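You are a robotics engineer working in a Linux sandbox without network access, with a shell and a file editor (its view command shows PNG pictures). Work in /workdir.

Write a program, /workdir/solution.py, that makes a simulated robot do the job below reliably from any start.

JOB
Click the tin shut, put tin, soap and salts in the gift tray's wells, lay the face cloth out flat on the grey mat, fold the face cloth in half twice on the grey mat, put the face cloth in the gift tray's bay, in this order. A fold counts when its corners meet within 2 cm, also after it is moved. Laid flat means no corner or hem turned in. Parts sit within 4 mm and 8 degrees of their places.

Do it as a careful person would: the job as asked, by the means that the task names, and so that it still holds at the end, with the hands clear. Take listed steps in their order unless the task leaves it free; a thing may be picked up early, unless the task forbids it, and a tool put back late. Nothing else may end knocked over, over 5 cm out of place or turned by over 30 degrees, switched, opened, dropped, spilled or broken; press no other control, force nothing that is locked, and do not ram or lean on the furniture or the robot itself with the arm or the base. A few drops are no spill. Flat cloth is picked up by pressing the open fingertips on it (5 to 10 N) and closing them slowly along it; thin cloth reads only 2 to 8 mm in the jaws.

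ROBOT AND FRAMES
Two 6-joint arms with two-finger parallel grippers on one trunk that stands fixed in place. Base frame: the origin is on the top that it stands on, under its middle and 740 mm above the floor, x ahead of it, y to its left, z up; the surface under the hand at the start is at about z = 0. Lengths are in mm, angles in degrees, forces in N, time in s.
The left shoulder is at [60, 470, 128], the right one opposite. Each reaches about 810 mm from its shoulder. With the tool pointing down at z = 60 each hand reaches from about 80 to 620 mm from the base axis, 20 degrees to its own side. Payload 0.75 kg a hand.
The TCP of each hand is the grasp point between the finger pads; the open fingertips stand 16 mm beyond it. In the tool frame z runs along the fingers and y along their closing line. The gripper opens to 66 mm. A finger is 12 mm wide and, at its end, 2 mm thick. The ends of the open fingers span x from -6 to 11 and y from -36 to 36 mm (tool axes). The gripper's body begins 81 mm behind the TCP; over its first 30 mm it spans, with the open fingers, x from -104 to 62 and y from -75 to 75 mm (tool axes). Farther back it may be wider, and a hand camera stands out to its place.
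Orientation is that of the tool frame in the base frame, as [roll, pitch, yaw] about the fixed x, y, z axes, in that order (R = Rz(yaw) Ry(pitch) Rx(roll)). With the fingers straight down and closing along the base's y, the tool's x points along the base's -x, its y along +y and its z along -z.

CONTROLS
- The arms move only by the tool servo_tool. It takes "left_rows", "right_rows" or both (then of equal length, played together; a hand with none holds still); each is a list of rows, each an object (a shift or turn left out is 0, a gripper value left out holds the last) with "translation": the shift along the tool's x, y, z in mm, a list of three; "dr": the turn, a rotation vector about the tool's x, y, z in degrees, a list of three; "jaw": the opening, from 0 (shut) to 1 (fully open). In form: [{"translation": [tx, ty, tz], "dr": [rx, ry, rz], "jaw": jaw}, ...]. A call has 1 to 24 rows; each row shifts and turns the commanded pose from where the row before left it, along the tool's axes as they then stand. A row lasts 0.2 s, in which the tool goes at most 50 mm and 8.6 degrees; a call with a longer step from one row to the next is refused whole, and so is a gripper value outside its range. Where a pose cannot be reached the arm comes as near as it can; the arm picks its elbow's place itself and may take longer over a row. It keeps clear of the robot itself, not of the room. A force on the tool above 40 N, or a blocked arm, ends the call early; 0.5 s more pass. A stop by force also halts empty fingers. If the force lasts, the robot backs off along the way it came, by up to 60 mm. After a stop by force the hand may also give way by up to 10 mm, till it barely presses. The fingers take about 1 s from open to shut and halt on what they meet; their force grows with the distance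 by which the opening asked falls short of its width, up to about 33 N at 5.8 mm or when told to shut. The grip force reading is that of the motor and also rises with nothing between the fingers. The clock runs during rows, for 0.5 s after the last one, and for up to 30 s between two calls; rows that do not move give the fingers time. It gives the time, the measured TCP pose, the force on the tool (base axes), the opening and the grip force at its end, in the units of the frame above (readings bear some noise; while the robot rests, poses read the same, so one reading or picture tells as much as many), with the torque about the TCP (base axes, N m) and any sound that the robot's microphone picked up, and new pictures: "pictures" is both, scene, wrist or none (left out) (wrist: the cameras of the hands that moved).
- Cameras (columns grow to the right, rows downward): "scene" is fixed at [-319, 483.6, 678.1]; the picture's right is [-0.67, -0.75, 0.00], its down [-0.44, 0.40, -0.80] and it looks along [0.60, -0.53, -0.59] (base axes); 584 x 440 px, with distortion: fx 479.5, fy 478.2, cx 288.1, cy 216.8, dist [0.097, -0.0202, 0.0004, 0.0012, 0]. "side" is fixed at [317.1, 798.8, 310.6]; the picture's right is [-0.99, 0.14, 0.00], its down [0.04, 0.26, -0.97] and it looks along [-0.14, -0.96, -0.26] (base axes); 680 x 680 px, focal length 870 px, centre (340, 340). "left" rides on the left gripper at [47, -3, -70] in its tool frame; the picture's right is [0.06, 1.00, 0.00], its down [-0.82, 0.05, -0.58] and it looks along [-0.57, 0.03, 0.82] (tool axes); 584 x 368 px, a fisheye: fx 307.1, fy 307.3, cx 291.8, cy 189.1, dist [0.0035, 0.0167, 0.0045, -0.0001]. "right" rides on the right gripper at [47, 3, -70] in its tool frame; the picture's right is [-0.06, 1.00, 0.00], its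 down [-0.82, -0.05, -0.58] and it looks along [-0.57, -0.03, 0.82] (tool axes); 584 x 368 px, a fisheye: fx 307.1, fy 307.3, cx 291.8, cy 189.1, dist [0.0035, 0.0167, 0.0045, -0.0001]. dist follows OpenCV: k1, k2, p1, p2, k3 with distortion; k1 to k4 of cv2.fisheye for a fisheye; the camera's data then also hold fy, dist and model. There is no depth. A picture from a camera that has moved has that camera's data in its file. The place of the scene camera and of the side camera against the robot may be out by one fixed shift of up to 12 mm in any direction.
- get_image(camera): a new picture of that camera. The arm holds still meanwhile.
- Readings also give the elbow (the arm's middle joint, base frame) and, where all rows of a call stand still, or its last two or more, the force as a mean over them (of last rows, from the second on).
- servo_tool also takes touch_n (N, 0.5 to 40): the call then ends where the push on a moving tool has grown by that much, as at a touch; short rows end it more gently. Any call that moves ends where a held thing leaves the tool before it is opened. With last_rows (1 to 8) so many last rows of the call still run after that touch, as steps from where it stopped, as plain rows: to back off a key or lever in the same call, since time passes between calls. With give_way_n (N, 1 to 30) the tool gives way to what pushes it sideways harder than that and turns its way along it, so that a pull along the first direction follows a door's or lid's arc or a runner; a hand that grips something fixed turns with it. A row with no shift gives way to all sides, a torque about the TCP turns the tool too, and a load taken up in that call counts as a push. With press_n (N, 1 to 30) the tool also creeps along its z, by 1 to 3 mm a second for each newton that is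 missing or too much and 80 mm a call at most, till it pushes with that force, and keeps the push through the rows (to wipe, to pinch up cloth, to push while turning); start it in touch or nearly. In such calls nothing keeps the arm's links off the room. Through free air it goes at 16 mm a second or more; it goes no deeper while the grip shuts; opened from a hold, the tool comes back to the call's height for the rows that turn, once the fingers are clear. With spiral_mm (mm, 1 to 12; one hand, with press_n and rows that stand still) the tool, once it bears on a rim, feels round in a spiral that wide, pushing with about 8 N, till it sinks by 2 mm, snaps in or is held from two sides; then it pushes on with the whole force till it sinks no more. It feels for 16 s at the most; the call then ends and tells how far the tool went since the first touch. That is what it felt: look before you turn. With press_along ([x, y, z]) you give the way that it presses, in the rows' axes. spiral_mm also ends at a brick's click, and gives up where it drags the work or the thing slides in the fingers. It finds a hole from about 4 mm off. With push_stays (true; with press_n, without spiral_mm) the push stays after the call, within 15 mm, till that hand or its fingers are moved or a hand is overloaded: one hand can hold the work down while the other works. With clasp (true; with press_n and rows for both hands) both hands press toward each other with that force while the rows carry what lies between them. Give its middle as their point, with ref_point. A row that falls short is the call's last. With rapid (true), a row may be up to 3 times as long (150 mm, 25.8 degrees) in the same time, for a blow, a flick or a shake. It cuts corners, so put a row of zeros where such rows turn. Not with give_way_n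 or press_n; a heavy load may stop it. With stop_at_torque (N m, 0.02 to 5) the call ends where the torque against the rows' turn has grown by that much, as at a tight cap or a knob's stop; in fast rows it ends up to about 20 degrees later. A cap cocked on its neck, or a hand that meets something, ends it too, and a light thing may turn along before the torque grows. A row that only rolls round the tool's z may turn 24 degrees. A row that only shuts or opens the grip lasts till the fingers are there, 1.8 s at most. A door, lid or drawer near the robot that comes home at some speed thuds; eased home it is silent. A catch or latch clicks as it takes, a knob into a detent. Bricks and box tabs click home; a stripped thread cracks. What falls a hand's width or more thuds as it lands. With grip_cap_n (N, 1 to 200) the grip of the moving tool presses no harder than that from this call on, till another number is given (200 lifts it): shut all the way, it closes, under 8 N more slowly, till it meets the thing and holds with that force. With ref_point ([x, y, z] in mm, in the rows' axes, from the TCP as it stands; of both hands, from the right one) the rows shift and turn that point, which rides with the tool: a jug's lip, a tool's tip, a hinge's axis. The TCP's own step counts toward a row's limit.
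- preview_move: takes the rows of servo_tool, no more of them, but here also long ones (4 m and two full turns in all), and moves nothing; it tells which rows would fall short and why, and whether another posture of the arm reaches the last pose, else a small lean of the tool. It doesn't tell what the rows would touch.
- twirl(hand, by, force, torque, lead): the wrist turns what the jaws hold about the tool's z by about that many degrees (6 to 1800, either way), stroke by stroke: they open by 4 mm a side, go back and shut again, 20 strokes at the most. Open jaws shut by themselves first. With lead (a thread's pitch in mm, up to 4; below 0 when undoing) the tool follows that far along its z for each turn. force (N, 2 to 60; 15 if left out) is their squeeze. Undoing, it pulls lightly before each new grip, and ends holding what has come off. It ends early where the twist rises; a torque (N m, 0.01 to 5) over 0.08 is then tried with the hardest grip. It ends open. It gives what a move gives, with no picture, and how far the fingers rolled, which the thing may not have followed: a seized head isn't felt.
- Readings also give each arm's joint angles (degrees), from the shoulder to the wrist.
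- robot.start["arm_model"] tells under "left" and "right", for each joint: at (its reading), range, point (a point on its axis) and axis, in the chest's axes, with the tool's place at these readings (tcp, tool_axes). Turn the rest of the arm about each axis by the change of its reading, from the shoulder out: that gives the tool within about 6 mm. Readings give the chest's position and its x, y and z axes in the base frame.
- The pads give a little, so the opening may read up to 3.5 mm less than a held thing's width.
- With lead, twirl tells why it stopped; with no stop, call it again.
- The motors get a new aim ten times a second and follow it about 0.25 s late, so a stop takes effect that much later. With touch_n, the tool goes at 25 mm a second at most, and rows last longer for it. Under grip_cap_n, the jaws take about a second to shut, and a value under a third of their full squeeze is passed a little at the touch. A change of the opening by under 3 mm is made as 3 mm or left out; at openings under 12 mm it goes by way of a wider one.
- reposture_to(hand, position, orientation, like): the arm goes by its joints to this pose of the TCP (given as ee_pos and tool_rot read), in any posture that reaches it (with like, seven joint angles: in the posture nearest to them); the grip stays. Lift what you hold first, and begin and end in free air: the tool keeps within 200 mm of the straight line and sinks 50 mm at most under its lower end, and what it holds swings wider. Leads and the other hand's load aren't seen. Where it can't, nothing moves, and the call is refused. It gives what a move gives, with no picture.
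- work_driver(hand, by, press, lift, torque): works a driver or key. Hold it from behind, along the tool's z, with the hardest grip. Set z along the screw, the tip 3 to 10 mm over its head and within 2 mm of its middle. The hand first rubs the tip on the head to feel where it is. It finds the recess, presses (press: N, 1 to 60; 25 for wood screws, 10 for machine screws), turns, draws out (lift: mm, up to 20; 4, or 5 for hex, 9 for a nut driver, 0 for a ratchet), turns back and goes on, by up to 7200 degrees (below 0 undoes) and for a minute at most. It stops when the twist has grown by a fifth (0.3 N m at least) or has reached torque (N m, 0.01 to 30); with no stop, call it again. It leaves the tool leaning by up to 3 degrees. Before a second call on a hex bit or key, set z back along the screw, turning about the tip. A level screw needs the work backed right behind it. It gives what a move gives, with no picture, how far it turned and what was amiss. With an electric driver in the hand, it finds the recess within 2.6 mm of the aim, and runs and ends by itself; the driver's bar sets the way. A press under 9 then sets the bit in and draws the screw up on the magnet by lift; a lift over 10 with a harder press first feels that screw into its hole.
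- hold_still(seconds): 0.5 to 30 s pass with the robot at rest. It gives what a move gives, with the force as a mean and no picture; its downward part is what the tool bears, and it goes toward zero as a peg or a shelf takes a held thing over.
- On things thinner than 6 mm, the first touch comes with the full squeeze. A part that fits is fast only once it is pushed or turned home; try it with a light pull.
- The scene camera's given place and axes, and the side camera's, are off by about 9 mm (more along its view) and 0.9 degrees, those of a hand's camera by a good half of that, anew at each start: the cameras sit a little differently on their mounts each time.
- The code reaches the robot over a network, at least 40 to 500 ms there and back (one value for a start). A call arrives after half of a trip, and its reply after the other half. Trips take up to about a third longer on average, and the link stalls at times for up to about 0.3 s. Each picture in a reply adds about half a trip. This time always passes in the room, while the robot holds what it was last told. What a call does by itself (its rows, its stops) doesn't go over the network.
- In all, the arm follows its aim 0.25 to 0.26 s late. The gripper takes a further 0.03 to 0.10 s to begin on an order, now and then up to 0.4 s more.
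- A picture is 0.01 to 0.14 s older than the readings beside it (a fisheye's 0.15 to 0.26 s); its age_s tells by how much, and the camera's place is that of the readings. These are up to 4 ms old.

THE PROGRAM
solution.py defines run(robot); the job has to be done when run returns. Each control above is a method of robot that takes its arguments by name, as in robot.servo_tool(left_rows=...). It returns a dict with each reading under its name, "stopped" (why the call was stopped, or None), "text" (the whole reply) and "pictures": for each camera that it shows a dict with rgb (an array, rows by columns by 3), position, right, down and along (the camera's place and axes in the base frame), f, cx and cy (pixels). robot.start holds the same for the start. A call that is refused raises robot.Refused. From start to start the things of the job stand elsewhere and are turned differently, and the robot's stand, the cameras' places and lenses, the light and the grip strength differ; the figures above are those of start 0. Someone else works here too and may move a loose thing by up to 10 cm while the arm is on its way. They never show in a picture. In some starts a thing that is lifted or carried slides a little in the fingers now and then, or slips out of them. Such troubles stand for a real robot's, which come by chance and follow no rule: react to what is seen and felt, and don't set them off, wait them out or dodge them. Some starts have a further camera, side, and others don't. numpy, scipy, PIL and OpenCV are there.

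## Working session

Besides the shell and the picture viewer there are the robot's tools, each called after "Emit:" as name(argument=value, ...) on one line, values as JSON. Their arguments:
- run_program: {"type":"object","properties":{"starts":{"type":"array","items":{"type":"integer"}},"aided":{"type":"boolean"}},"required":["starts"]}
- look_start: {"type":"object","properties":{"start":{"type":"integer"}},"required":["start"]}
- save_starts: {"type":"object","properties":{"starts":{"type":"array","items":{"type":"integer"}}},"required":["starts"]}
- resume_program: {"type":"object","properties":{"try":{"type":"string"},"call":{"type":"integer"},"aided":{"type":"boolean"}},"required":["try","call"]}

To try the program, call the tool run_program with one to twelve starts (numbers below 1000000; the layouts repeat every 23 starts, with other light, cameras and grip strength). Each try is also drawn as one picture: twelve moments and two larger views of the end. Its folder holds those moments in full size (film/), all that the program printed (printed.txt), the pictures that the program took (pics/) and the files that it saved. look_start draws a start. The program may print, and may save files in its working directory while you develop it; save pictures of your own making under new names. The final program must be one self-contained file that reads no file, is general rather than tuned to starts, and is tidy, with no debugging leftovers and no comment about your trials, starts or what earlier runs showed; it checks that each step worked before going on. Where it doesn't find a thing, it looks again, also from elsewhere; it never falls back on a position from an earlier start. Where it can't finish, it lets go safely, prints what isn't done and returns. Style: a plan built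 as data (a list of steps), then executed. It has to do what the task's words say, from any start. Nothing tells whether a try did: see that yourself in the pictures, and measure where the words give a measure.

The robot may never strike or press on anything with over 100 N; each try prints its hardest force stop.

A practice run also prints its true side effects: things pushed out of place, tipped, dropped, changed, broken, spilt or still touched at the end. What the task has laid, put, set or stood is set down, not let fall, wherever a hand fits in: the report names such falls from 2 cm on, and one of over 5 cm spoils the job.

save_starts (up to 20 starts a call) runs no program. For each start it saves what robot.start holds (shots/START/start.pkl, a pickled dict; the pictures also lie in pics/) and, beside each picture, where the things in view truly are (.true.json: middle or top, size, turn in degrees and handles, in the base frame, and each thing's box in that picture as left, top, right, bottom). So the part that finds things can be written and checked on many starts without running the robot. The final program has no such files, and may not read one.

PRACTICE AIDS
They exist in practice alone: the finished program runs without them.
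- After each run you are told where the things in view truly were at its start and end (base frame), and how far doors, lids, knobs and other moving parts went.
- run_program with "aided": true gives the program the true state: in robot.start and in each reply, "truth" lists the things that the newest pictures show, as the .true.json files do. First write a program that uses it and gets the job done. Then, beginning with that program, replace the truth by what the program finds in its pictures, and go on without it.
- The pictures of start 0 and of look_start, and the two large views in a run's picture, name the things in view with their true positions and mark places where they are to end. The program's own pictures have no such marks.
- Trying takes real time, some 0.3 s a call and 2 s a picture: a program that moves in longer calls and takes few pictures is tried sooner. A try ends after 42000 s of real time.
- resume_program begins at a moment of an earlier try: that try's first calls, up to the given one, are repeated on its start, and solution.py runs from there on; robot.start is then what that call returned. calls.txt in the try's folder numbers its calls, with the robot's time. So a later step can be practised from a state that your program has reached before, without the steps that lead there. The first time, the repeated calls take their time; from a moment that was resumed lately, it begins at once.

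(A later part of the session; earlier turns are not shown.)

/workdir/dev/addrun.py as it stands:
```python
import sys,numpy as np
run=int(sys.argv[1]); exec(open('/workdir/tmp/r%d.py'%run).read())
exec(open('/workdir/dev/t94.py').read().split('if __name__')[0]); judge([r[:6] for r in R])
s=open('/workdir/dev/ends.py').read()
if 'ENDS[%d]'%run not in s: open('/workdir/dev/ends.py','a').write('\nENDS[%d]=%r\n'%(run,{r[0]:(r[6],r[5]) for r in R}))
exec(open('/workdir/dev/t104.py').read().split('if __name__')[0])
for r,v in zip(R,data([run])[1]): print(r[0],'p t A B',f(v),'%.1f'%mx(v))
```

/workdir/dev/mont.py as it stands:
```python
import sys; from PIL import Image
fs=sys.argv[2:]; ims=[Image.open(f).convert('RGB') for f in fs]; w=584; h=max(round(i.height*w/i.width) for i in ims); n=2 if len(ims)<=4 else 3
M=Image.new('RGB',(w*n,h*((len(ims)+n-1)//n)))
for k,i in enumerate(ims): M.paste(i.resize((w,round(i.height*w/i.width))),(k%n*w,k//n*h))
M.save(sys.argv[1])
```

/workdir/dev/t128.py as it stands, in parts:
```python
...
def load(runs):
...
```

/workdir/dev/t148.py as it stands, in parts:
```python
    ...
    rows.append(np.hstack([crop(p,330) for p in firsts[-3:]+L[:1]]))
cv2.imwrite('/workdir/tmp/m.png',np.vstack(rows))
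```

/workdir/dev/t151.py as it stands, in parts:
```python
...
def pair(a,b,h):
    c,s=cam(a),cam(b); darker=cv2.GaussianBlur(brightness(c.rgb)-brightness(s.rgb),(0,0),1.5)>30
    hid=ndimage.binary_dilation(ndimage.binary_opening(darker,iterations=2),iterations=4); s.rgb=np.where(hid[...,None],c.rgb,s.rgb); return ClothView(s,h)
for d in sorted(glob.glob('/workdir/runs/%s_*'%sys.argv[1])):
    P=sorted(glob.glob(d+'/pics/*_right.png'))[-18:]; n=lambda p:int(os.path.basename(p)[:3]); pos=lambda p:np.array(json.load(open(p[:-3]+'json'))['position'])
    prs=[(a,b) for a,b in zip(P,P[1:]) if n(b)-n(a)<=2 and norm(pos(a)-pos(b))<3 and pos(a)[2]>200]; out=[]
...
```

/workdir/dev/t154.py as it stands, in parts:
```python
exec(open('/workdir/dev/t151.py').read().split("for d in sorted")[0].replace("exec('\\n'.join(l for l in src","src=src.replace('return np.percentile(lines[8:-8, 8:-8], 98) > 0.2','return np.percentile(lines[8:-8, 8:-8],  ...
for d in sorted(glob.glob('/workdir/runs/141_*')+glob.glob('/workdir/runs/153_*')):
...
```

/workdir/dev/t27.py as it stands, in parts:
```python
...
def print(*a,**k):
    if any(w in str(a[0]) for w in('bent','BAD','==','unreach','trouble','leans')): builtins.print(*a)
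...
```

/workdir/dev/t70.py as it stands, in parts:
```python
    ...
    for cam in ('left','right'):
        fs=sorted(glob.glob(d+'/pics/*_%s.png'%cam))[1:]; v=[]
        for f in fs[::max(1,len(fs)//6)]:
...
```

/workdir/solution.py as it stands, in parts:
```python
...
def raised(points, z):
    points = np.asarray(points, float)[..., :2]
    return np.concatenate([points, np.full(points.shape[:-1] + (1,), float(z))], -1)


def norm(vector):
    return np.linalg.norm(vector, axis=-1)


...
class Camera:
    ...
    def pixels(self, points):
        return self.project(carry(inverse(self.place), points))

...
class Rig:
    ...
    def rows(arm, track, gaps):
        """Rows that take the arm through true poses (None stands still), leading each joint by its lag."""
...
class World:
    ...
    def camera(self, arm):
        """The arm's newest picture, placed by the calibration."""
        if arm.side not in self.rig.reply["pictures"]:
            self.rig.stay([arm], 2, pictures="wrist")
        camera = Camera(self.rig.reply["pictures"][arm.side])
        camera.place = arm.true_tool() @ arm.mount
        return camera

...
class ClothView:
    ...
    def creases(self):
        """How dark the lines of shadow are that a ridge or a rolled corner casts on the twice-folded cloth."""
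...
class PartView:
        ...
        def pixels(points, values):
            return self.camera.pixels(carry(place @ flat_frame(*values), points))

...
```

Emit:
run_program(starts=[825,826,827,828,829,830,831,832,833,834,835,836])

```text
start 825: the program ran to its end; ended at 620 s after 226 calls; force stops 0; side effects: none; picture: runs/154_start825/film.png
truly, at the start (base frame, mm): scrub tin middle [237.0, 86.0, 23.0], turned 91.0 degrees; soap bar middle [329.0, 185.0, 20.0], turned 83.0 degrees; bath salt tube middle [233.0, 186.0, 37.0], turned 91.0 degrees; tin lid middle [334.0, 89.0, 12.0], turned 91.0 degrees; face cloth middle [276.0, -354.0, 21.0], its own corners [[263.0, -429.0, 5.0], [332.0, -355.0, 3.0], [277.0, -213.0, 3.0], [189.0, -424.0, 4.0]], 34% lying open; grey mat top [185.0, -60.0, 0.0], turned 90.0 degrees; gift tray's bay top [289.0, 137.0, 6.0], turned 91.0 degrees; gift tray middle [248.0, 136.0, 12.0], turned 91.0 degrees; cotton bud pot middle [675.0, -330.0, 48.0], turned -75.0 degrees
truly, at the end (base frame, mm): scrub tin middle [140.0, 61.0, 29.0], turned 91.0 degrees; soap bar middle [139.0, 138.0, 28.0], turned 91.0 degrees; bath salt tube middle [138.0, 206.0, 37.0], turned 81.0 degrees; tin lid middle [140.0, 61.0, 44.0], turned 92.0 degrees; face cloth middle [280.0, 128.0, 18.0], its own corners [[230.0, 201.0, 30.0], [234.0, 214.0, 21.0], [238.0, 210.0, 15.0], [227.0, 198.0, 10.0]], 27% lying open; grey mat top [185.0, -60.0, 0.0], turned 90.0 degrees; gift tray's bay top [286.0, 131.0, 6.0], turned 91.0 degrees; gift tray middle [245.0, 131.0, 12.0], turned 91.0 degrees; jar candle middle [665.0, -450.0, 45.0], turned -100.0 degrees

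start 826: the program ran to its end; ended at 619 s after 224 calls; force stops 0; side effects: none; picture: runs/154_start826/film.png
truly, at the start (base frame, mm): scrub tin middle [278.0, 207.0, 23.0], turned -171.0 degrees; soap bar middle [167.0, 285.0, 20.0], turned -179.0 degrees; bath salt tube middle [180.0, 190.0, 37.0], turned -171.0 degrees; tin lid middle [262.0, 302.0, 12.0], turned -171.0 degrees; face cloth middle [271.0, -425.0, 22.0], its own corners [[253.0, -497.0, 7.0], [325.0, -427.0, 3.0], [278.0, -285.0, 3.0], [185.0, -492.0, 5.0]], 33% lying open; grey mat top [135.0, -160.0, 0.0], turned 90.0 degrees; gift tray's bay top [221.0, 252.0, 6.0], turned -171.0 degrees; gift tray middle [227.0, 211.0, 12.0], turned -171.0 degrees; cotton bud pot middle [625.0, -430.0, 48.0], turned -75.0 degrees
truly, at the end (base frame, mm): scrub tin middle [310.0, 116.0, 29.0], turned -176.0 degrees; soap bar middle [235.0, 106.0, 28.0], turned -171.0 degrees; bath salt tube middle [168.0, 95.0, 37.0], turned -172.0 degrees; tin lid middle [310.0, 116.0, 44.0], turned -171.0 degrees; face cloth middle [209.0, 247.0, 18.0], its own corners [[146.0, 308.0, 31.0], [146.0, 321.0, 22.0], [150.0, 322.0, 17.0], [145.0, 312.0, 11.0]], 26% lying open; grey mat top [135.0, -160.0, 0.0], turned 90.0 degrees; gift tray's bay top [221.0, 252.0, 6.0], turned -171.0 degrees; gift tray middle [227.0, 211.0, 12.0], turned -171.0 degrees; cotton bud pot middle [625.0, -430.0, 48.0], turned -75.0 degrees; jar candle middle [615.0, -550.0, 45.0], turned -100.0 degrees

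start 827: the program ran to its end; ended at 513 s after 198 calls; force stops 0; side effects: none; picture: runs/154_start827/film.png
truly, at the start (base frame, mm): scrub tin middle [305.0, 185.0, 23.0], turned -144.0 degrees; soap bar middle [170.0, 205.0, 20.0], turned -152.0 degrees; bath salt tube middle [225.0, 125.0, 37.0], turned -144.0 degrees; tin lid middle [246.0, 263.0, 12.0], turned -144.0 degrees; face cloth middle [366.0, -539.0, 22.0], its own corners [[317.0, -595.0, 5.0], [410.0, -564.0, 3.0], [430.0, -412.0, 3.0], [266.0, -567.0, 4.0]], 32% lying open; grey mat top [185.0, -210.0, 0.0], turned 90.0 degrees; gift tray's bay top [233.0, 199.0, 6.0], turned -144.0 degrees; gift tray middle [257.0, 166.0, 12.0], turned -144.0 degrees
truly, at the end (base frame, mm): scrub tin middle [373.0, 120.0, 29.0], turned -149.0 degrees; soap bar middle [313.0, 76.0, 28.0], turned -144.0 degrees; bath salt tube middle [257.0, 35.0, 37.0], turned -144.0 degrees; tin lid middle [373.0, 120.0, 44.0], turned -145.0 degrees; face cloth middle [234.0, 188.0, 18.0], its own corners [[161.0, 230.0, 30.0], [152.0, 242.0, 24.0], [153.0, 239.0, 16.0], [159.0, 223.0, 10.0]], 27% lying open; grey mat top [185.0, -210.0, 0.0], turned 90.0 degrees; gift tray's bay top [233.0, 199.0, 6.0], turned -144.0 degrees; gift tray middle [257.0, 166.0, 12.0], turned -144.0 degrees; cotton bud pot middle [675.0, -480.0, 48.0], turned -75.0 degrees

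start 828: the program ran to its end; ended at 568 s after 215 calls; force stops 0; side effects: none; picture: runs/154_start828/film.png
truly, at the start (base frame, mm): scrub tin middle [314.0, 137.0, 23.0], turned 147.0 degrees; soap bar middle [282.0, 269.0, 20.0], turned 139.0 degrees; bath salt tube middle [228.0, 189.0, 37.0], turned 147.0 degrees; tin lid middle [364.0, 220.0, 12.0], turned 147.0 degrees; face cloth middle [283.0, -546.0, 22.0], its own corners [[252.0, -615.0, 6.0], [335.0, -558.0, 3.0], [316.0, -409.0, 3.0], [188.0, -594.0, 5.0]], 33% lying open; grey mat top [185.0, -160.0, 0.0], turned 90.0 degrees; gift tray's bay top [300.0, 209.0, 6.0], turned 147.0 degrees; gift tray middle [278.0, 174.0, 12.0], turned 147.0 degrees; cotton bud pot middle [675.0, -430.0, 48.0], turned -75.0 degrees
truly, at the end (base frame, mm): scrub tin middle [277.0, 49.0, 29.0], turned 145.0 degrees; soap bar middle [215.0, 89.0, 28.0], turned 147.0 degrees; bath salt tube middle [156.0, 126.0, 37.0], turned 148.0 degrees; tin lid middle [277.0, 49.0, 44.0], turned 147.0 degrees; face cloth middle [294.0, 218.0, 18.0], its own corners [[285.0, 301.0, 29.0], [294.0, 312.0, 23.0], [294.0, 315.0, 17.0], [289.0, 312.0, 10.0]], 27% lying open; grey mat top [185.0, -160.0, 0.0], turned 90.0 degrees; gift tray's bay top [300.0, 209.0, 6.0], turned 147.0 degrees; gift tray middle [278.0, 174.0, 12.0], turned 147.0 degrees; cotton bud pot middle [675.0, -430.0, 48.0], turned -75.0 degrees

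start 829: the program ran to its end; ended at 616 s after 229 calls; force stops 0; side effects: none; picture: runs/154_start829/film.png
truly, at the start (base frame, mm): scrub tin middle [242.0, 87.0, 23.0], turned 88.0 degrees; soap bar middle [340.0, 181.0, 20.0], turned 80.0 degrees; bath salt tube middle [244.0, 187.0, 37.0], turned 88.0 degrees; tin lid middle [339.0, 85.0, 12.0], turned 88.0 degrees; face cloth middle [306.0, -437.0, 22.0], its own corners [[272.0, -508.0, 3.0], [355.0, -454.0, 3.0], [352.0, -302.0, 3.0], [209.0, -481.0, 4.0]], 33% lying open; grey mat top [185.0, -110.0, 0.0], turned 90.0 degrees; gift tray's bay top [297.0, 135.0, 6.0], turned 88.0 degrees; gift tray middle [256.0, 136.0, 12.0], turned 88.0 degrees; cotton bud pot middle [675.0, -380.0, 48.0], turned -75.0 degrees; jar candle middle [665.0, -500.0, 45.0], turned -100.0 degrees
truly, at the end (base frame, mm): scrub tin middle [147.0, 73.0, 29.0], turned 86.0 degrees; soap bar middle [150.0, 146.0, 28.0], turned 88.0 degrees; bath salt tube middle [153.0, 217.0, 37.0], turned 87.0 degrees; tin lid middle [147.0, 73.0, 44.0], turned 89.0 degrees; face cloth middle [285.0, 136.0, 18.0], its own corners [[232.0, 203.0, 30.0], [230.0, 215.0, 22.0], [231.0, 214.0, 16.0], [221.0, 201.0, 10.0]], 27% lying open; grey mat top [185.0, -110.0, 0.0], turned 90.0 degrees; gift tray's bay top [297.0, 135.0, 6.0], turned 88.0 degrees; gift tray middle [256.0, 136.0, 12.0], turned 88.0 degrees; cotton bud pot middle [675.0, -380.0, 48.0], turned -75.0 degrees; jar candle middle [665.0, -500.0, 45.0], turned -100.0 degrees

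start 830: the program ran to its end; ended at 681 s after 217 calls; force stops 0; side effects: none; picture: runs/154_start830/film.png
truly, at the start (base frame, mm): scrub tin middle [237.0, 244.0, 23.0], turned 31.0 degrees; soap bar middle [369.0, 215.0, 20.0], turned 23.0 degrees; bath salt tube middle [322.0, 298.0, 37.0], turned 31.0 degrees; tin lid middle [289.0, 162.0, 12.0], turned 31.0 degrees; face cloth middle [350.0, -419.0, 20.0], its own corners [[304.0, -480.0, 3.0], [398.0, -448.0, 3.0], [419.0, -292.0, 3.0], [246.0, -448.0, 4.0]], 35% lying open; grey mat top [185.0, -110.0, 0.0], turned 90.0 degrees; gift tray's bay top [307.0, 225.0, 6.0], turned 31.0 degrees; gift tray middle [286.0, 260.0, 12.0], turned 31.0 degrees; cotton bud pot middle [675.0, -380.0, 48.0], turned -75.0 degrees; body gel board middle [545.0, -175.0, -201.0], turned -90.0 degrees
truly, at the end (base frame, mm): scrub tin middle [173.0, 317.0, 29.0], turned 26.0 degrees; soap bar middle [237.0, 354.0, 28.0], turned 31.0 degrees; bath salt tube middle [296.0, 390.0, 37.0], turned 31.0 degrees; tin lid middle [173.0, 317.0, 44.0], turned 31.0 degrees; face cloth middle [306.0, 216.0, 18.0], its own corners [[232.0, 256.0, 31.0], [221.0, 266.0, 24.0], [222.0, 264.0, 15.0], [224.0, 248.0, 11.0]], 27% lying open; grey mat top [185.0, -110.0, 0.0], turned 90.0 degrees; gift tray's bay top [307.0, 225.0, 6.0], turned 31.0 degrees; gift tray middle [286.0, 260.0, 12.0], turned 31.0 degrees; cotton bud pot middle [675.0, -380.0, 48.0], turned -75.0 degrees; jar candle middle [665.0, -500.0, 45.0], turned -100.0 degrees

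start 831: the program ran to its end; ended at 484 s after 189 calls; force stops 0; side effects: none; picture: runs/154_start831/film.png
truly, at the start (base frame, mm): scrub tin middle [267.0, 243.0, 23.0], turned -96.0 degrees; soap bar middle [164.0, 155.0, 20.0], turned -104.0 degrees; bath salt tube middle [259.0, 143.0, 37.0], turned -96.0 degrees; tin lid middle [170.0, 250.0, 12.0], turned -96.0 degrees; face cloth middle [283.0, -552.0, 21.0], its own corners [[271.0, -627.0, 5.0], [336.0, -551.0, 3.0], [284.0, -411.0, 3.0], [194.0, -623.0, 4.0]], 34% lying open; grey mat top [185.0, -210.0, 0.0], turned 90.0 degrees; gift tray's bay top [209.0, 198.0, 6.0], turned -96.0 degrees; gift tray middle [250.0, 194.0, 12.0], turned -96.0 degrees
truly, at the end (base frame, mm): scrub tin middle [362.0, 250.0, 29.0], turned -97.0 degrees; soap bar middle [355.0, 176.0, 28.0], turned -96.0 degrees; bath salt tube middle [348.0, 108.0, 37.0], turned -95.0 degrees; tin lid middle [362.0, 250.0, 44.0], turned -96.0 degrees; face cloth middle [197.0, 191.0, 19.0], its own corners [[153.0, 265.0, 32.0], [146.0, 273.0, 18.0], [168.0, 280.0, 16.0], [157.0, 275.0, 12.0]], 27% lying open; grey mat top [185.0, -210.0, 0.0], turned 90.0 degrees; gift tray's bay top [209.0, 198.0, 6.0], turned -96.0 degrees; gift tray middle [250.0, 194.0, 12.0], turned -96.0 degrees

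start 832: the program ran to its end; ended at 485 s after 192 calls; force stops 0; side effects: none; picture: runs/154_start832/film.png
truly, at the start (base frame, mm): scrub tin middle [204.0, 263.0, 23.0], turned -86.0 degrees; soap bar middle [117.0, 158.0, 20.0], turned -94.0 degrees; bath salt tube middle [213.0, 163.0, 37.0], turned -86.0 degrees; tin lid middle [108.0, 254.0, 12.0], turned -86.0 degrees; face cloth middle [310.0, -505.0, 20.0], its own corners [[286.0, -575.0, 4.0], [364.0, -515.0, 3.0], [335.0, -363.0, 3.0], [205.0, -560.0, 4.0]], 35% lying open; grey mat top [185.0, -210.0, 0.0], turned 90.0 degrees; gift tray's bay top [155.0, 209.0, 6.0], turned -86.0 degrees; gift tray middle [196.0, 212.0, 12.0], turned -86.0 degrees
truly, at the end (base frame, mm): scrub tin middle [297.0, 288.0, 29.0], turned -92.0 degrees; soap bar middle [301.0, 214.0, 28.0], turned -86.0 degrees; bath salt tube middle [307.0, 145.0, 37.0], turned -86.0 degrees; tin lid middle [297.0, 288.0, 44.0], turned -86.0 degrees; face cloth middle [145.0, 208.0, 18.0], its own corners [[91.0, 274.0, 30.0], [91.0, 288.0, 21.0], [94.0, 284.0, 15.0], [81.0, 277.0, 12.0]], 26% lying open; grey mat top [185.0, -210.0, 0.0], turned 90.0 degrees; gift tray's bay top [155.0, 209.0, 6.0], turned -86.0 degrees; gift tray middle [196.0, 212.0, 12.0], turned -86.0 degrees; cotton bud pot middle [675.0, -480.0, 48.0], turned -75.0 degrees

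start 833: the program ran to its end; ended at 685 s after 255 calls; force stops 0; side effects: none; picture: runs/154_start833/film.png
truly, at the start (base frame, mm): scrub tin middle [288.0, 172.0, 23.0], turned 105.0 degrees; soap bar middle [354.0, 290.0, 20.0], turned 97.0 degrees; bath salt tube middle [261.0, 268.0, 37.0], turned 105.0 degrees; tin lid middle [381.0, 198.0, 12.0], turned 105.0 degrees; face cloth middle [271.0, -333.0, 21.0], its own corners [[260.0, -407.0, 5.0], [327.0, -338.0, 3.0], [285.0, -192.0, 3.0], [178.0, -399.0, 5.0]], 35% lying open; grey mat top [185.0, -60.0, 0.0], turned 90.0 degrees; gift tray's bay top [327.0, 233.0, 6.0], turned 105.0 degrees; gift tray middle [287.0, 223.0, 12.0], turned 105.0 degrees
truly, at the end (base frame, mm): scrub tin middle [201.0, 131.0, 29.0], turned 100.0 degrees; soap bar middle [182.0, 202.0, 28.0], turned 105.0 degrees; bath salt tube middle [166.0, 270.0, 37.0], turned 101.0 degrees; tin lid middle [201.0, 131.0, 44.0], turned 104.0 degrees; face cloth middle [321.0, 230.0, 18.0], its own corners [[246.0, 276.0, 30.0], [245.0, 289.0, 23.0], [248.0, 291.0, 16.0], [244.0, 278.0, 10.0]], 26% lying open; grey mat top [185.0, -60.0, 0.0], turned 90.0 degrees; gift tray's bay top [327.0, 233.0, 6.0], turned 105.0 degrees; gift tray middle [287.0, 223.0, 12.0], turned 105.0 degrees; jar candle middle [665.0, -450.0, 45.0], turned -100.0 degrees; cotton bud pot middle [675.0, -330.0, 48.0], turned -75.0 degrees

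start 834: the program ran to its end; ended at 883 s after 309 calls; force stops 0; side effects: none; picture: runs/154_start834/film.png
truly, at the start (base frame, mm): scrub tin middle [285.0, 184.0, 23.0], turned -173.0 degrees; soap bar middle [176.0, 264.0, 20.0], turned 179.0 degrees; bath salt tube middle [186.0, 169.0, 37.0], turned -173.0 degrees; tin lid middle [270.0, 280.0, 12.0], turned -173.0 degrees; face cloth middle [277.0, -406.0, 22.0], its own corners [[248.0, -476.0, 6.0], [328.0, -418.0, 3.0], [301.0, -267.0, 3.0], [179.0, -457.0, 4.0]], 33% lying open; grey mat top [185.0, -110.0, 0.0], turned 90.0 degrees; gift tray's bay top [229.0, 230.0, 6.0], turned -173.0 degrees; gift tray middle [234.0, 189.0, 12.0], turned -173.0 degrees; cotton bud pot middle [675.0, -380.0, 48.0], turned -75.0 degrees
truly, at the end (base frame, mm): scrub tin middle [315.0, 92.0, 29.0], turned -177.0 degrees; soap bar middle [242.0, 82.0, 28.0], turned -172.0 degrees; bath salt tube middle [173.0, 74.0, 37.0], turned -173.0 degrees; tin lid middle [315.0, 92.0, 44.0], turned -172.0 degrees; face cloth middle [220.0, 226.0, 18.0], its own corners [[168.0, 295.0, 30.0], [164.0, 306.0, 22.0], [164.0, 306.0, 15.0], [159.0, 290.0, 11.0]], 27% lying open; grey mat top [185.0, -110.0, 0.0], turned 90.0 degrees; gift tray's bay top [228.0, 230.0, 6.0], turned -173.0 degrees; gift tray middle [234.0, 189.0, 12.0], turned -173.0 degrees; cotton bud pot middle [675.0, -380.0, 48.0], turned -75.0 degrees; jar candle middle [665.0, -500.0, 45.0], turned -100.0 degrees

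start 835: the program ran to its end; ended at 502 s after 183 calls; force stops 0; side effects: none; picture: runs/154_start835/film.png
truly, at the start (base frame, mm): scrub tin middle [304.0, 177.0, 23.0], turned -175.0 degrees; soap bar middle [198.0, 263.0, 20.0], turned 177.0 degrees; bath salt tube middle [204.0, 167.0, 37.0], turned -175.0 degrees; tin lid middle [294.0, 274.0, 12.0], turned -175.0 degrees; face cloth middle [316.0, -575.0, 21.0], its own corners [[284.0, -648.0, 5.0], [366.0, -592.0, 3.0], [358.0, -439.0, 3.0], [211.0, -613.0, 5.0]], 34% lying open; grey mat top [185.0, -210.0, 0.0], turned 90.0 degrees; gift tray's bay top [250.0, 226.0, 6.0], turned -175.0 degrees; gift tray middle [253.0, 185.0, 12.0], turned -175.0 degrees
truly, at the end (base frame, mm): scrub tin middle [329.0, 86.0, 29.0], turned 180.0 degrees; soap bar middle [254.0, 79.0, 28.0], turned -175.0 degrees; bath salt tube middle [186.0, 73.0, 37.0], turned -175.0 degrees; tin lid middle [329.0, 86.0, 44.0], turned -175.0 degrees; face cloth middle [243.0, 225.0, 18.0], its own corners [[180.0, 284.0, 30.0], [185.0, 302.0, 24.0], [182.0, 299.0, 16.0], [181.0, 289.0, 10.0]], 27% lying open; grey mat top [185.0, -210.0, 0.0], turned 90.0 degrees; gift tray's bay top [250.0, 226.0, 6.0], turned -175.0 degrees; gift tray middle [253.0, 185.0, 12.0], turned -175.0 degrees; cotton bud pot middle [675.0, -480.0, 48.0], turned -75.0 degrees

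start 836: the program ran to its end; ended at 585 s after 223 calls; force stops 0; side effects: none; picture: runs/154_start836/film.png
truly, at the start (base frame, mm): scrub tin middle [213.0, 35.0, 23.0], turned 41.0 degrees; soap bar middle [349.0, 29.0, 20.0], turned 33.0 degrees; bath salt tube middle [287.0, 102.0, 37.0], turned 41.0 degrees; tin lid middle [279.0, -37.0, 12.0], turned 41.0 degrees; face cloth middle [294.0, -451.0, 21.0], its own corners [[263.0, -521.0, 5.0], [346.0, -465.0, 3.0], [330.0, -313.0, 3.0], [199.0, -499.0, 6.0]], 34% lying open; grey mat top [185.0, -160.0, 0.0], turned 90.0 degrees; gift tray's bay top [286.0, 28.0, 6.0], turned 41.0 degrees; gift tray middle [259.0, 59.0, 12.0], turned 41.0 degrees; cotton bud pot middle [675.0, -430.0, 48.0], turned -75.0 degrees; jar candle middle [665.0, -550.0, 45.0], turned -100.0 degrees
truly, at the end (base frame, mm): scrub tin middle [139.0, 111.0, 29.0], turned 35.0 degrees; soap bar middle [199.0, 158.0, 28.0], turned 38.0 degrees; bath salt tube middle [252.0, 200.0, 37.0], turned 41.0 degrees; tin lid middle [139.0, 111.0, 44.0], turned 36.0 degrees; face cloth middle [279.0, 24.0, 18.0], its own corners [[196.0, 48.0, 30.0], [188.0, 54.0, 22.0], [191.0, 59.0, 16.0], [192.0, 45.0, 9.0]], 27% lying open; grey mat top [185.0, -160.0, 0.0], turned 90.0 degrees; gift tray's bay top [283.0, 38.0, 6.0], turned 38.0 degrees; gift tray middle [258.0, 70.0, 12.0], turned 38.0 degrees; cotton bud pot middle [675.0, -430.0, 48.0], turned -75.0 degrees
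```

```bash
cd /workdir && cat > tmp/r154.py <<'E'
R=[
(825,(245,131,91),(140,61),(139,138,91),(138,206),[[230,201,30],[234,214,21],[238,210,15],[227,198,10]],(280,128)),
(826,(227,211,-171),(310,116),(235,106,-171),(168,95),[[146,308,31],[146,321,22],[150,322,17],[145,312,11]],(209,247)),
(827,(257,166,-144),(373,120),(313,76,-144),(257,35),[[161,230,30],[152,242,24],[153,239,16],[159,223,10]],(234,188)),
(828,(278,174,147),(277,49),(215,89,147),(156,126),[[285,301,29],[294,312,23],[294,315,17],[289,312,10]],(294,218)),
(829,(256,136,88),(147,73),(150,146,88),(153,217),[[232,203,30],[230,215,22],[231,214,16],[221,201,10]],(285,136)),
(830,(286,260,31),(173,317),(237,354,31),(296,390),[[232,256,31],[221,266,24],[222,264,15],[224,248,11]],(306,216)),
(831,(250,194,-96),(362,250),(355,176,-96),(348,108),[[153,265,32],[146,273,18],[168,280,16],[157,275,12]],(197,191)),
(832,(196,212,-86),(297,288),(301,214,-86),(307,145),[[91,274,30],[91,288,21],[94,284,15],[81,277,12]],(145,208)),
(833,(287,223,105),(201,131),(182,202,105),(166,270),[[246,276,30],[245,289,23],[248,291,16],[244,278,10]],(321,230)),
(834,(234,189,-173),(315,92),(242,82,-172),(173,74),[[168,295,30],[164,306,22],[164,306,15],[159,290,11]],(220,226)),
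(835,(253,185,-175),(329,86),(254,79,-175),(186,73),[[180,284,30],[185,302,24],[182,299,16],[181,289,10]],(243,225)),
(836,(258,70,38),(139,111),(199,158,38),(252,200),[[196,48,30],[188,54,22],[191,59,16],[192,45,9]],(279,24)),
]
E
python3 dev/addrun.py 154; for d in runs/154_*; do echo $d $(cat $d/printed.txt | tr '\n' '|'); done; cmp solution.py tmp/final_154.py && echo same
```

```text
825 wells [1.2 1.9 0.9] soap turn 0 | corners planar 17.5 3d 20.6 to mean 9.4 outside bay -21
826 wells [0.8 1.8 0.8] soap turn 0 | corners planar 14.6 3d 20.4 to mean 7.8 outside bay -22
827 wells [0.6 0.7 1. ] soap turn 0 | corners planar 20.2 3d 24.6 to mean 10.9 outside bay -21
828 wells [0.7 0.6 0.7] soap turn 0 | corners planar 16.6 3d 22.3 to mean 10.5 outside bay -17
829 wells [0.8 0.8 1.4] soap turn 0 | corners planar 16.6 3d 22.9 to mean 10.4 outside bay -25
830 wells [1.2 0.6 0.6] soap turn 0 | corners planar 18.2 3d 23.0 to mean 10.5 outside bay -23
831 wells [0.6 0.3 0.8] soap turn 0 | corners planar 23.1 3d 26.6 to mean 13.8 outside bay -27
832 wells [1.8 2.  1.4] soap turn 0 | corners planar 14.9 3d 20.8 to mean 9.1 outside bay -21
833 wells [1.  0.9 1.5] soap turn 0 | corners planar 15.1 3d 20.6 to mean 7.8 outside bay -28
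834 wells [1.6 2.2 1.6] soap turn 1 | corners planar 16.8 3d 21.6 to mean 10.4 outside bay -19
835 wells [0.8 1.3 0.6] soap turn 0 | corners planar 18.7 3d 20.6 to mean 9.7 outside bay -22
836 wells [1.6 0.8 0.7] soap turn 0 | corners planar 14.0 3d 21.6 to mean 7.5 outside bay -29
825 p t A B   3  -1 -14  -1  14   8 17.5
826 p t A B  -3  -1 -13   1  10   4 14.6
827 p t A B   5   2 -14   6  17  -2 20.2
828 p t A B  -6   3 -14   1   6   2 16.6
829 p t A B   2   5 -12   3  14   8 16.6
830 p t A B   4   5 -13   8  16   3 18.2
831 p t A B -12 -10  -5   9   8   9 23.1
832 p t A B   1   3 -14   2   9  12 14.9
833 p t A B  -2  -1 -13  -1  12   6 15.1
834 p t A B   3   4 -10   5  17   3 16.8
835 p t A B  -1   1 -18  -4  10   0 18.7
836 p t A B  -1  -0  -9   4  13   6 14.0
runs/154_start825
runs/154_start826
runs/154_start827
runs/154_start828
runs/154_start829
runs/154_start830
runs/154_start831
runs/154_start832
runs/154_start833
runs/154_start834
runs/154_start835
runs/154_start836
same
```

```bash
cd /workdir
grep -n -i "debug\|truth\|open(\|pickle\|sleep\|trial\b\|practice\|aided" solution.py | head -20; grep -n "#" solution.py | grep -v "# ------" | cut -c1-170; sed -n 1,30p solution.py
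python3 - <<'E'
import ast,re,collections
s=open('/workdir/solution.py').read(); t=ast.parse(s); c=collections.Counter(re.findall(r'[A-Za-z_]\w*',s)); names=set()
for n in ast.walk(t):
    if isinstance(n,(ast.FunctionDef,ast.ClassDef)): names.add(n.name)
    elif isinstance(n,ast.Name) and isinstance(n.ctx,ast.Store): names.add(n.id)
    elif isinstance(n,ast.Attribute) and isinstance(n.ctx,ast.Store): names.add(n.attr)
    elif isinstance(n,ast.alias): names.add(n.asname or n.name)
print('used once:',[n for n in names if c[n]==1])
E
cat > dev/t155.py <<'E'
# per try: last flat view, strip, square before the scoop, in the bay
exec(open('/workdir/dev/t151.py').read().split("for d in sorted")[0]); rows=[]
def crop(v,f,w=190):
    px=v.camera.pixels(raised(v.outline,5)); c=(px.min(0)+px.max(0))/2; r=int(np.ptp(px,axis=0).max()*0.62); x,y=c.astype(int)
    im=np.pad(cv2.imread(f),((300,300),(300,300),(0,0)))[300+y-r:300+y+r,300+x-r:300+x+r]; im=cv2.resize(im,(w,w),interpolation=cv2.INTER_AREA if 2*r>w else cv2.INTER_CUBIC); cv2.putText(im,f.split('start')[1][:3],(3,14),0,0.5,(0,0,0),1); return im
for d in sorted(sum([glob.glob('/workdir/runs/%s_*'%r) for r in sys.argv[1:]],[])):
    n=lambda p:int(os.path.basename(p)[:3]); pos=lambda p:np.array(json.load(open(p[:-3]+'json'))['position']); V={}
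    for side,k in (('right',26),('left',4)):
        P=sorted(glob.glob(d+'/pics/*_%s.png'%side))[-k:]
        for a,b in zip(P,P[1:]):
            if n(b)-n(a)<=2 and norm(pos(a)-pos(b))<3 and pos(a)[2]>200:
                v=pair(a,b,9)
                if v.area>3000: V['bay' if side=='left' else 'flat' if v.area>60000 else 'strip' if v.area>30000 else 'sq']=(v,a)
    print(d[-3:],'flat area %.2f'%(V['flat'][0].area/280**2) if 'flat' in V else '','creases %.2f'%V['sq'][0].creases(),end=' | ')
    rows.append(np.hstack([crop(*V[k]) if k in V else np.zeros((190,190,3),np.uint8) for k in ('flat','strip','sq','bay')]))
rows+=[rows[0]*0]*(len(rows)%2); cv2.imwrite('/workdir/tmp/m.png',np.vstack([np.hstack(rows[i:i+2]) for i in range(0,len(rows),2)]))
E
python3 dev/t155.py 154
```

```text
1679:    def trial(self, changes):
1692:        return self.trial({"taut": self.drawn(draw), "lying": self.lying - self.way * (draw + self.DRAG)})
1885:            trials = ((rank, option, poses(hem.trial(option))) for rank, option in enumerate(options))
1886:            suited = (trial for trial in trials if all(self.fits(hem.arm, pose) for pose in trial[2]))
219:        self.limits[2, 0] = max(self.limits[2, 0], straight + 6)  # the elbow keeps to one side of straight
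1738:    LEAST_GAP = {1: 2.5, 2: 5.2, 4: 7.5}  # by the number of layers in the jaws
2300:UNREADABLE = (ValueError, ArithmeticError, IndexError, cv2.error)  # raised by a picture with too little in it
"""Pack the gift tray: shut the tin, fill the wells, then lay out, fold and pack the face cloth.

Both arms are first calibrated on the tray and the mat, as their own cameras see them. The left hand
handles the small parts. The cloth is rubbed flat, folded by turning its hems over, scooped up by
its four corners and laid in the bay.
"""

import copy
import math
from collections import namedtuple
from functools import partial
from itertools import islice, product

import cv2
import numpy as np
from scipy import ndimage
from scipy.optimize import least_squares
from scipy.spatial.transform import Rotation


class Trouble(Exception):
    """A step that could not be done."""


class DeadEnd(Trouble):
    """A trouble that another try would not mend."""


# ---------------------------------------------------------------- geometry

used once: []
825 flat area 1.00 creases 0.03 | 826 flat area 0.98 creases 0.04 | 827 flat area 0.98 creases 0.03 | 828 flat area 1.02 creases 0.03 | 829 flat area 0.95 creases 0.04 | 830 flat area 0.98 creases 0.04 | 831 flat area 1.00 creases 0.04 | 832 flat area 0.99 creases 0.03 | 833 flat area 0.93 creases 0.04 | 834 flat area 0.97 creases 0.04 | 835 flat area 1.01 creases 0.03 | 836  creases 0.03 | 
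```

View /workdir/tmp/m.png

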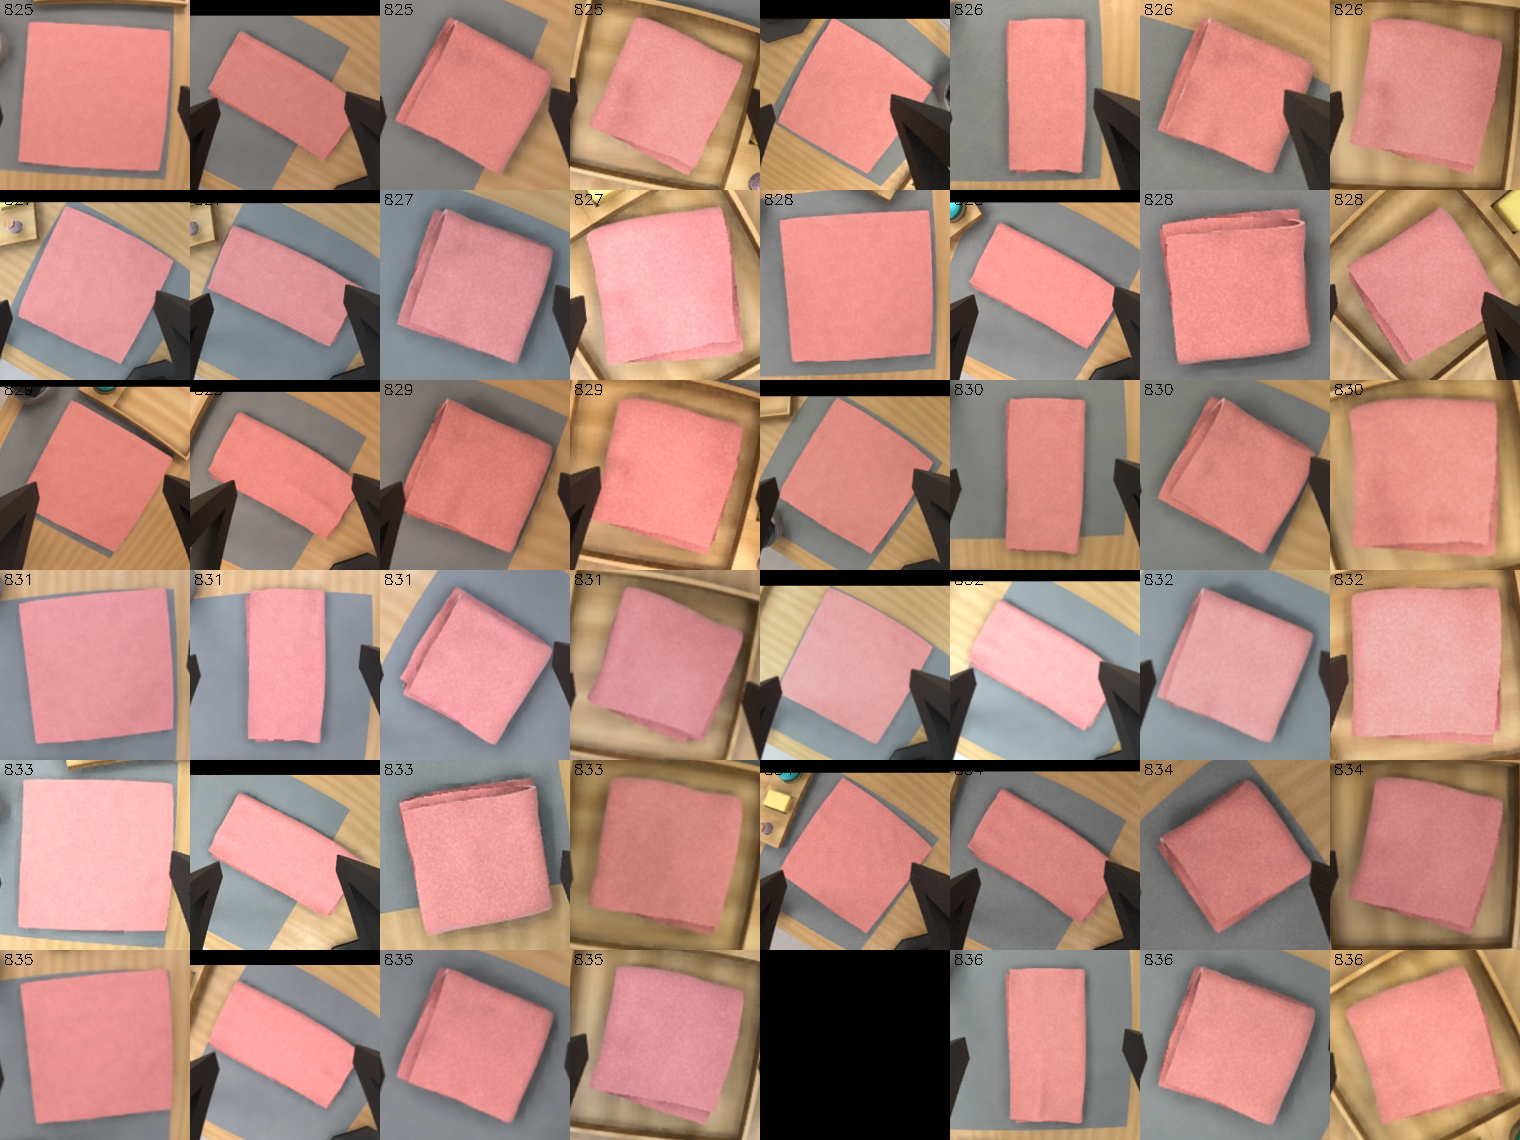

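```bash
cd /workdir && ls runs/154_start836/pics | grep png | tail -42 | tr '\n' ' '; cmp solution.py tmp/final_154.py && echo same
```

```text
094_left.png 095_left.png 100_left.png 101_left.png 112_left.png 113_left.png 122_left.png 126_right.png 127_right.png 136_right.png 137_right.png 139_right.png 141_right.png 153_right.png 154_right.png 157_left.png 157_right.png 163_left.png 163_right.png 170_right.png 171_right.png 173_right.png 175_right.png 183_right.png 184_right.png 186_right.png 187_right.png 191_right.png 196_right.png 205_right.png 206_right.png 219_right.png 220_right.png 223_right.png 224_right.png 230_left.png 234_right.png 235_right.png 253_left.png 254_left.png 256_left.png 264_left.png same
```

Emit:
run_program(starts=[837])

```text
start 837: the program ran to its end; ended at 537 s after 193 calls; force stops 0; side effects: none; picture: runs/155_start837/film.png
truly, at the start (base frame, mm): scrub tin middle [299.0, 244.0, 23.0], turned -136.0 degrees; soap bar middle [163.0, 243.0, 20.0], turned -144.0 degrees; bath salt tube middle [229.0, 173.0, 37.0], turned -136.0 degrees; tin lid middle [230.0, 312.0, 12.0], turned -136.0 degrees; face cloth middle [305.0, -537.0, 21.0], its own corners [[285.0, -610.0, 7.0], [361.0, -547.0, 3.0], [327.0, -397.0, 3.0], [213.0, -598.0, 4.0]], 34% lying open; grey mat top [185.0, -210.0, 0.0], turned 90.0 degrees; gift tray's bay top [226.0, 247.0, 6.0], turned -136.0 degrees; gift tray middle [255.0, 218.0, 12.0], turned -136.0 degrees
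truly, at the end (base frame, mm): scrub tin middle [379.0, 189.0, 29.0], turned -143.0 degrees; soap bar middle [325.0, 138.0, 28.0], turned -136.0 degrees; bath salt tube middle [274.0, 89.0, 37.0], turned -136.0 degrees; tin lid middle [379.0, 189.0, 44.0], turned -137.0 degrees; face cloth middle [222.0, 247.0, 18.0], its own corners [[234.0, 331.0, 30.0], [245.0, 341.0, 21.0], [245.0, 338.0, 15.0], [233.0, 336.0, 10.0]], 27% lying open; grey mat top [185.0, -210.0, 0.0], turned 90.0 degrees; gift tray's bay top [227.0, 247.0, 6.0], turned -136.0 degrees; gift tray middle [255.0, 218.0, 12.0], turned -136.0 degrees
```

```bash
cd /workdir && cat > tmp/r155.py <<'E'
R=[
(837,(255,218,-136),(379,189),(325,138,-136),(274,89),[[234,331,30],[245,341,21],[245,338,15],[233,336,10]],(222,247)),
]
E
python3 dev/addrun.py 155; echo "printed: [$(cat runs/155_start837/printed.txt)]"; cmp solution.py tmp/final_154.py && cmp solution.py runs/155_start837/solution.py && echo same; python3 dev/t155.py 155; cp tmp/m.png tmp/m2.png; python3 dev/mont.py tmp/m1.png runs/154_start836/pics/153_right.png tmp/m2.png
```

```text
837 wells [2.3 1.8 0.1] soap turn 0 | corners planar 14.9 3d 20.6 to mean 7.6 outside bay -26
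837 p t A B  -0   1 -15   2  11   5 14.9
printed: []
same
837 flat area 0.95 creases 0.04 | 
```

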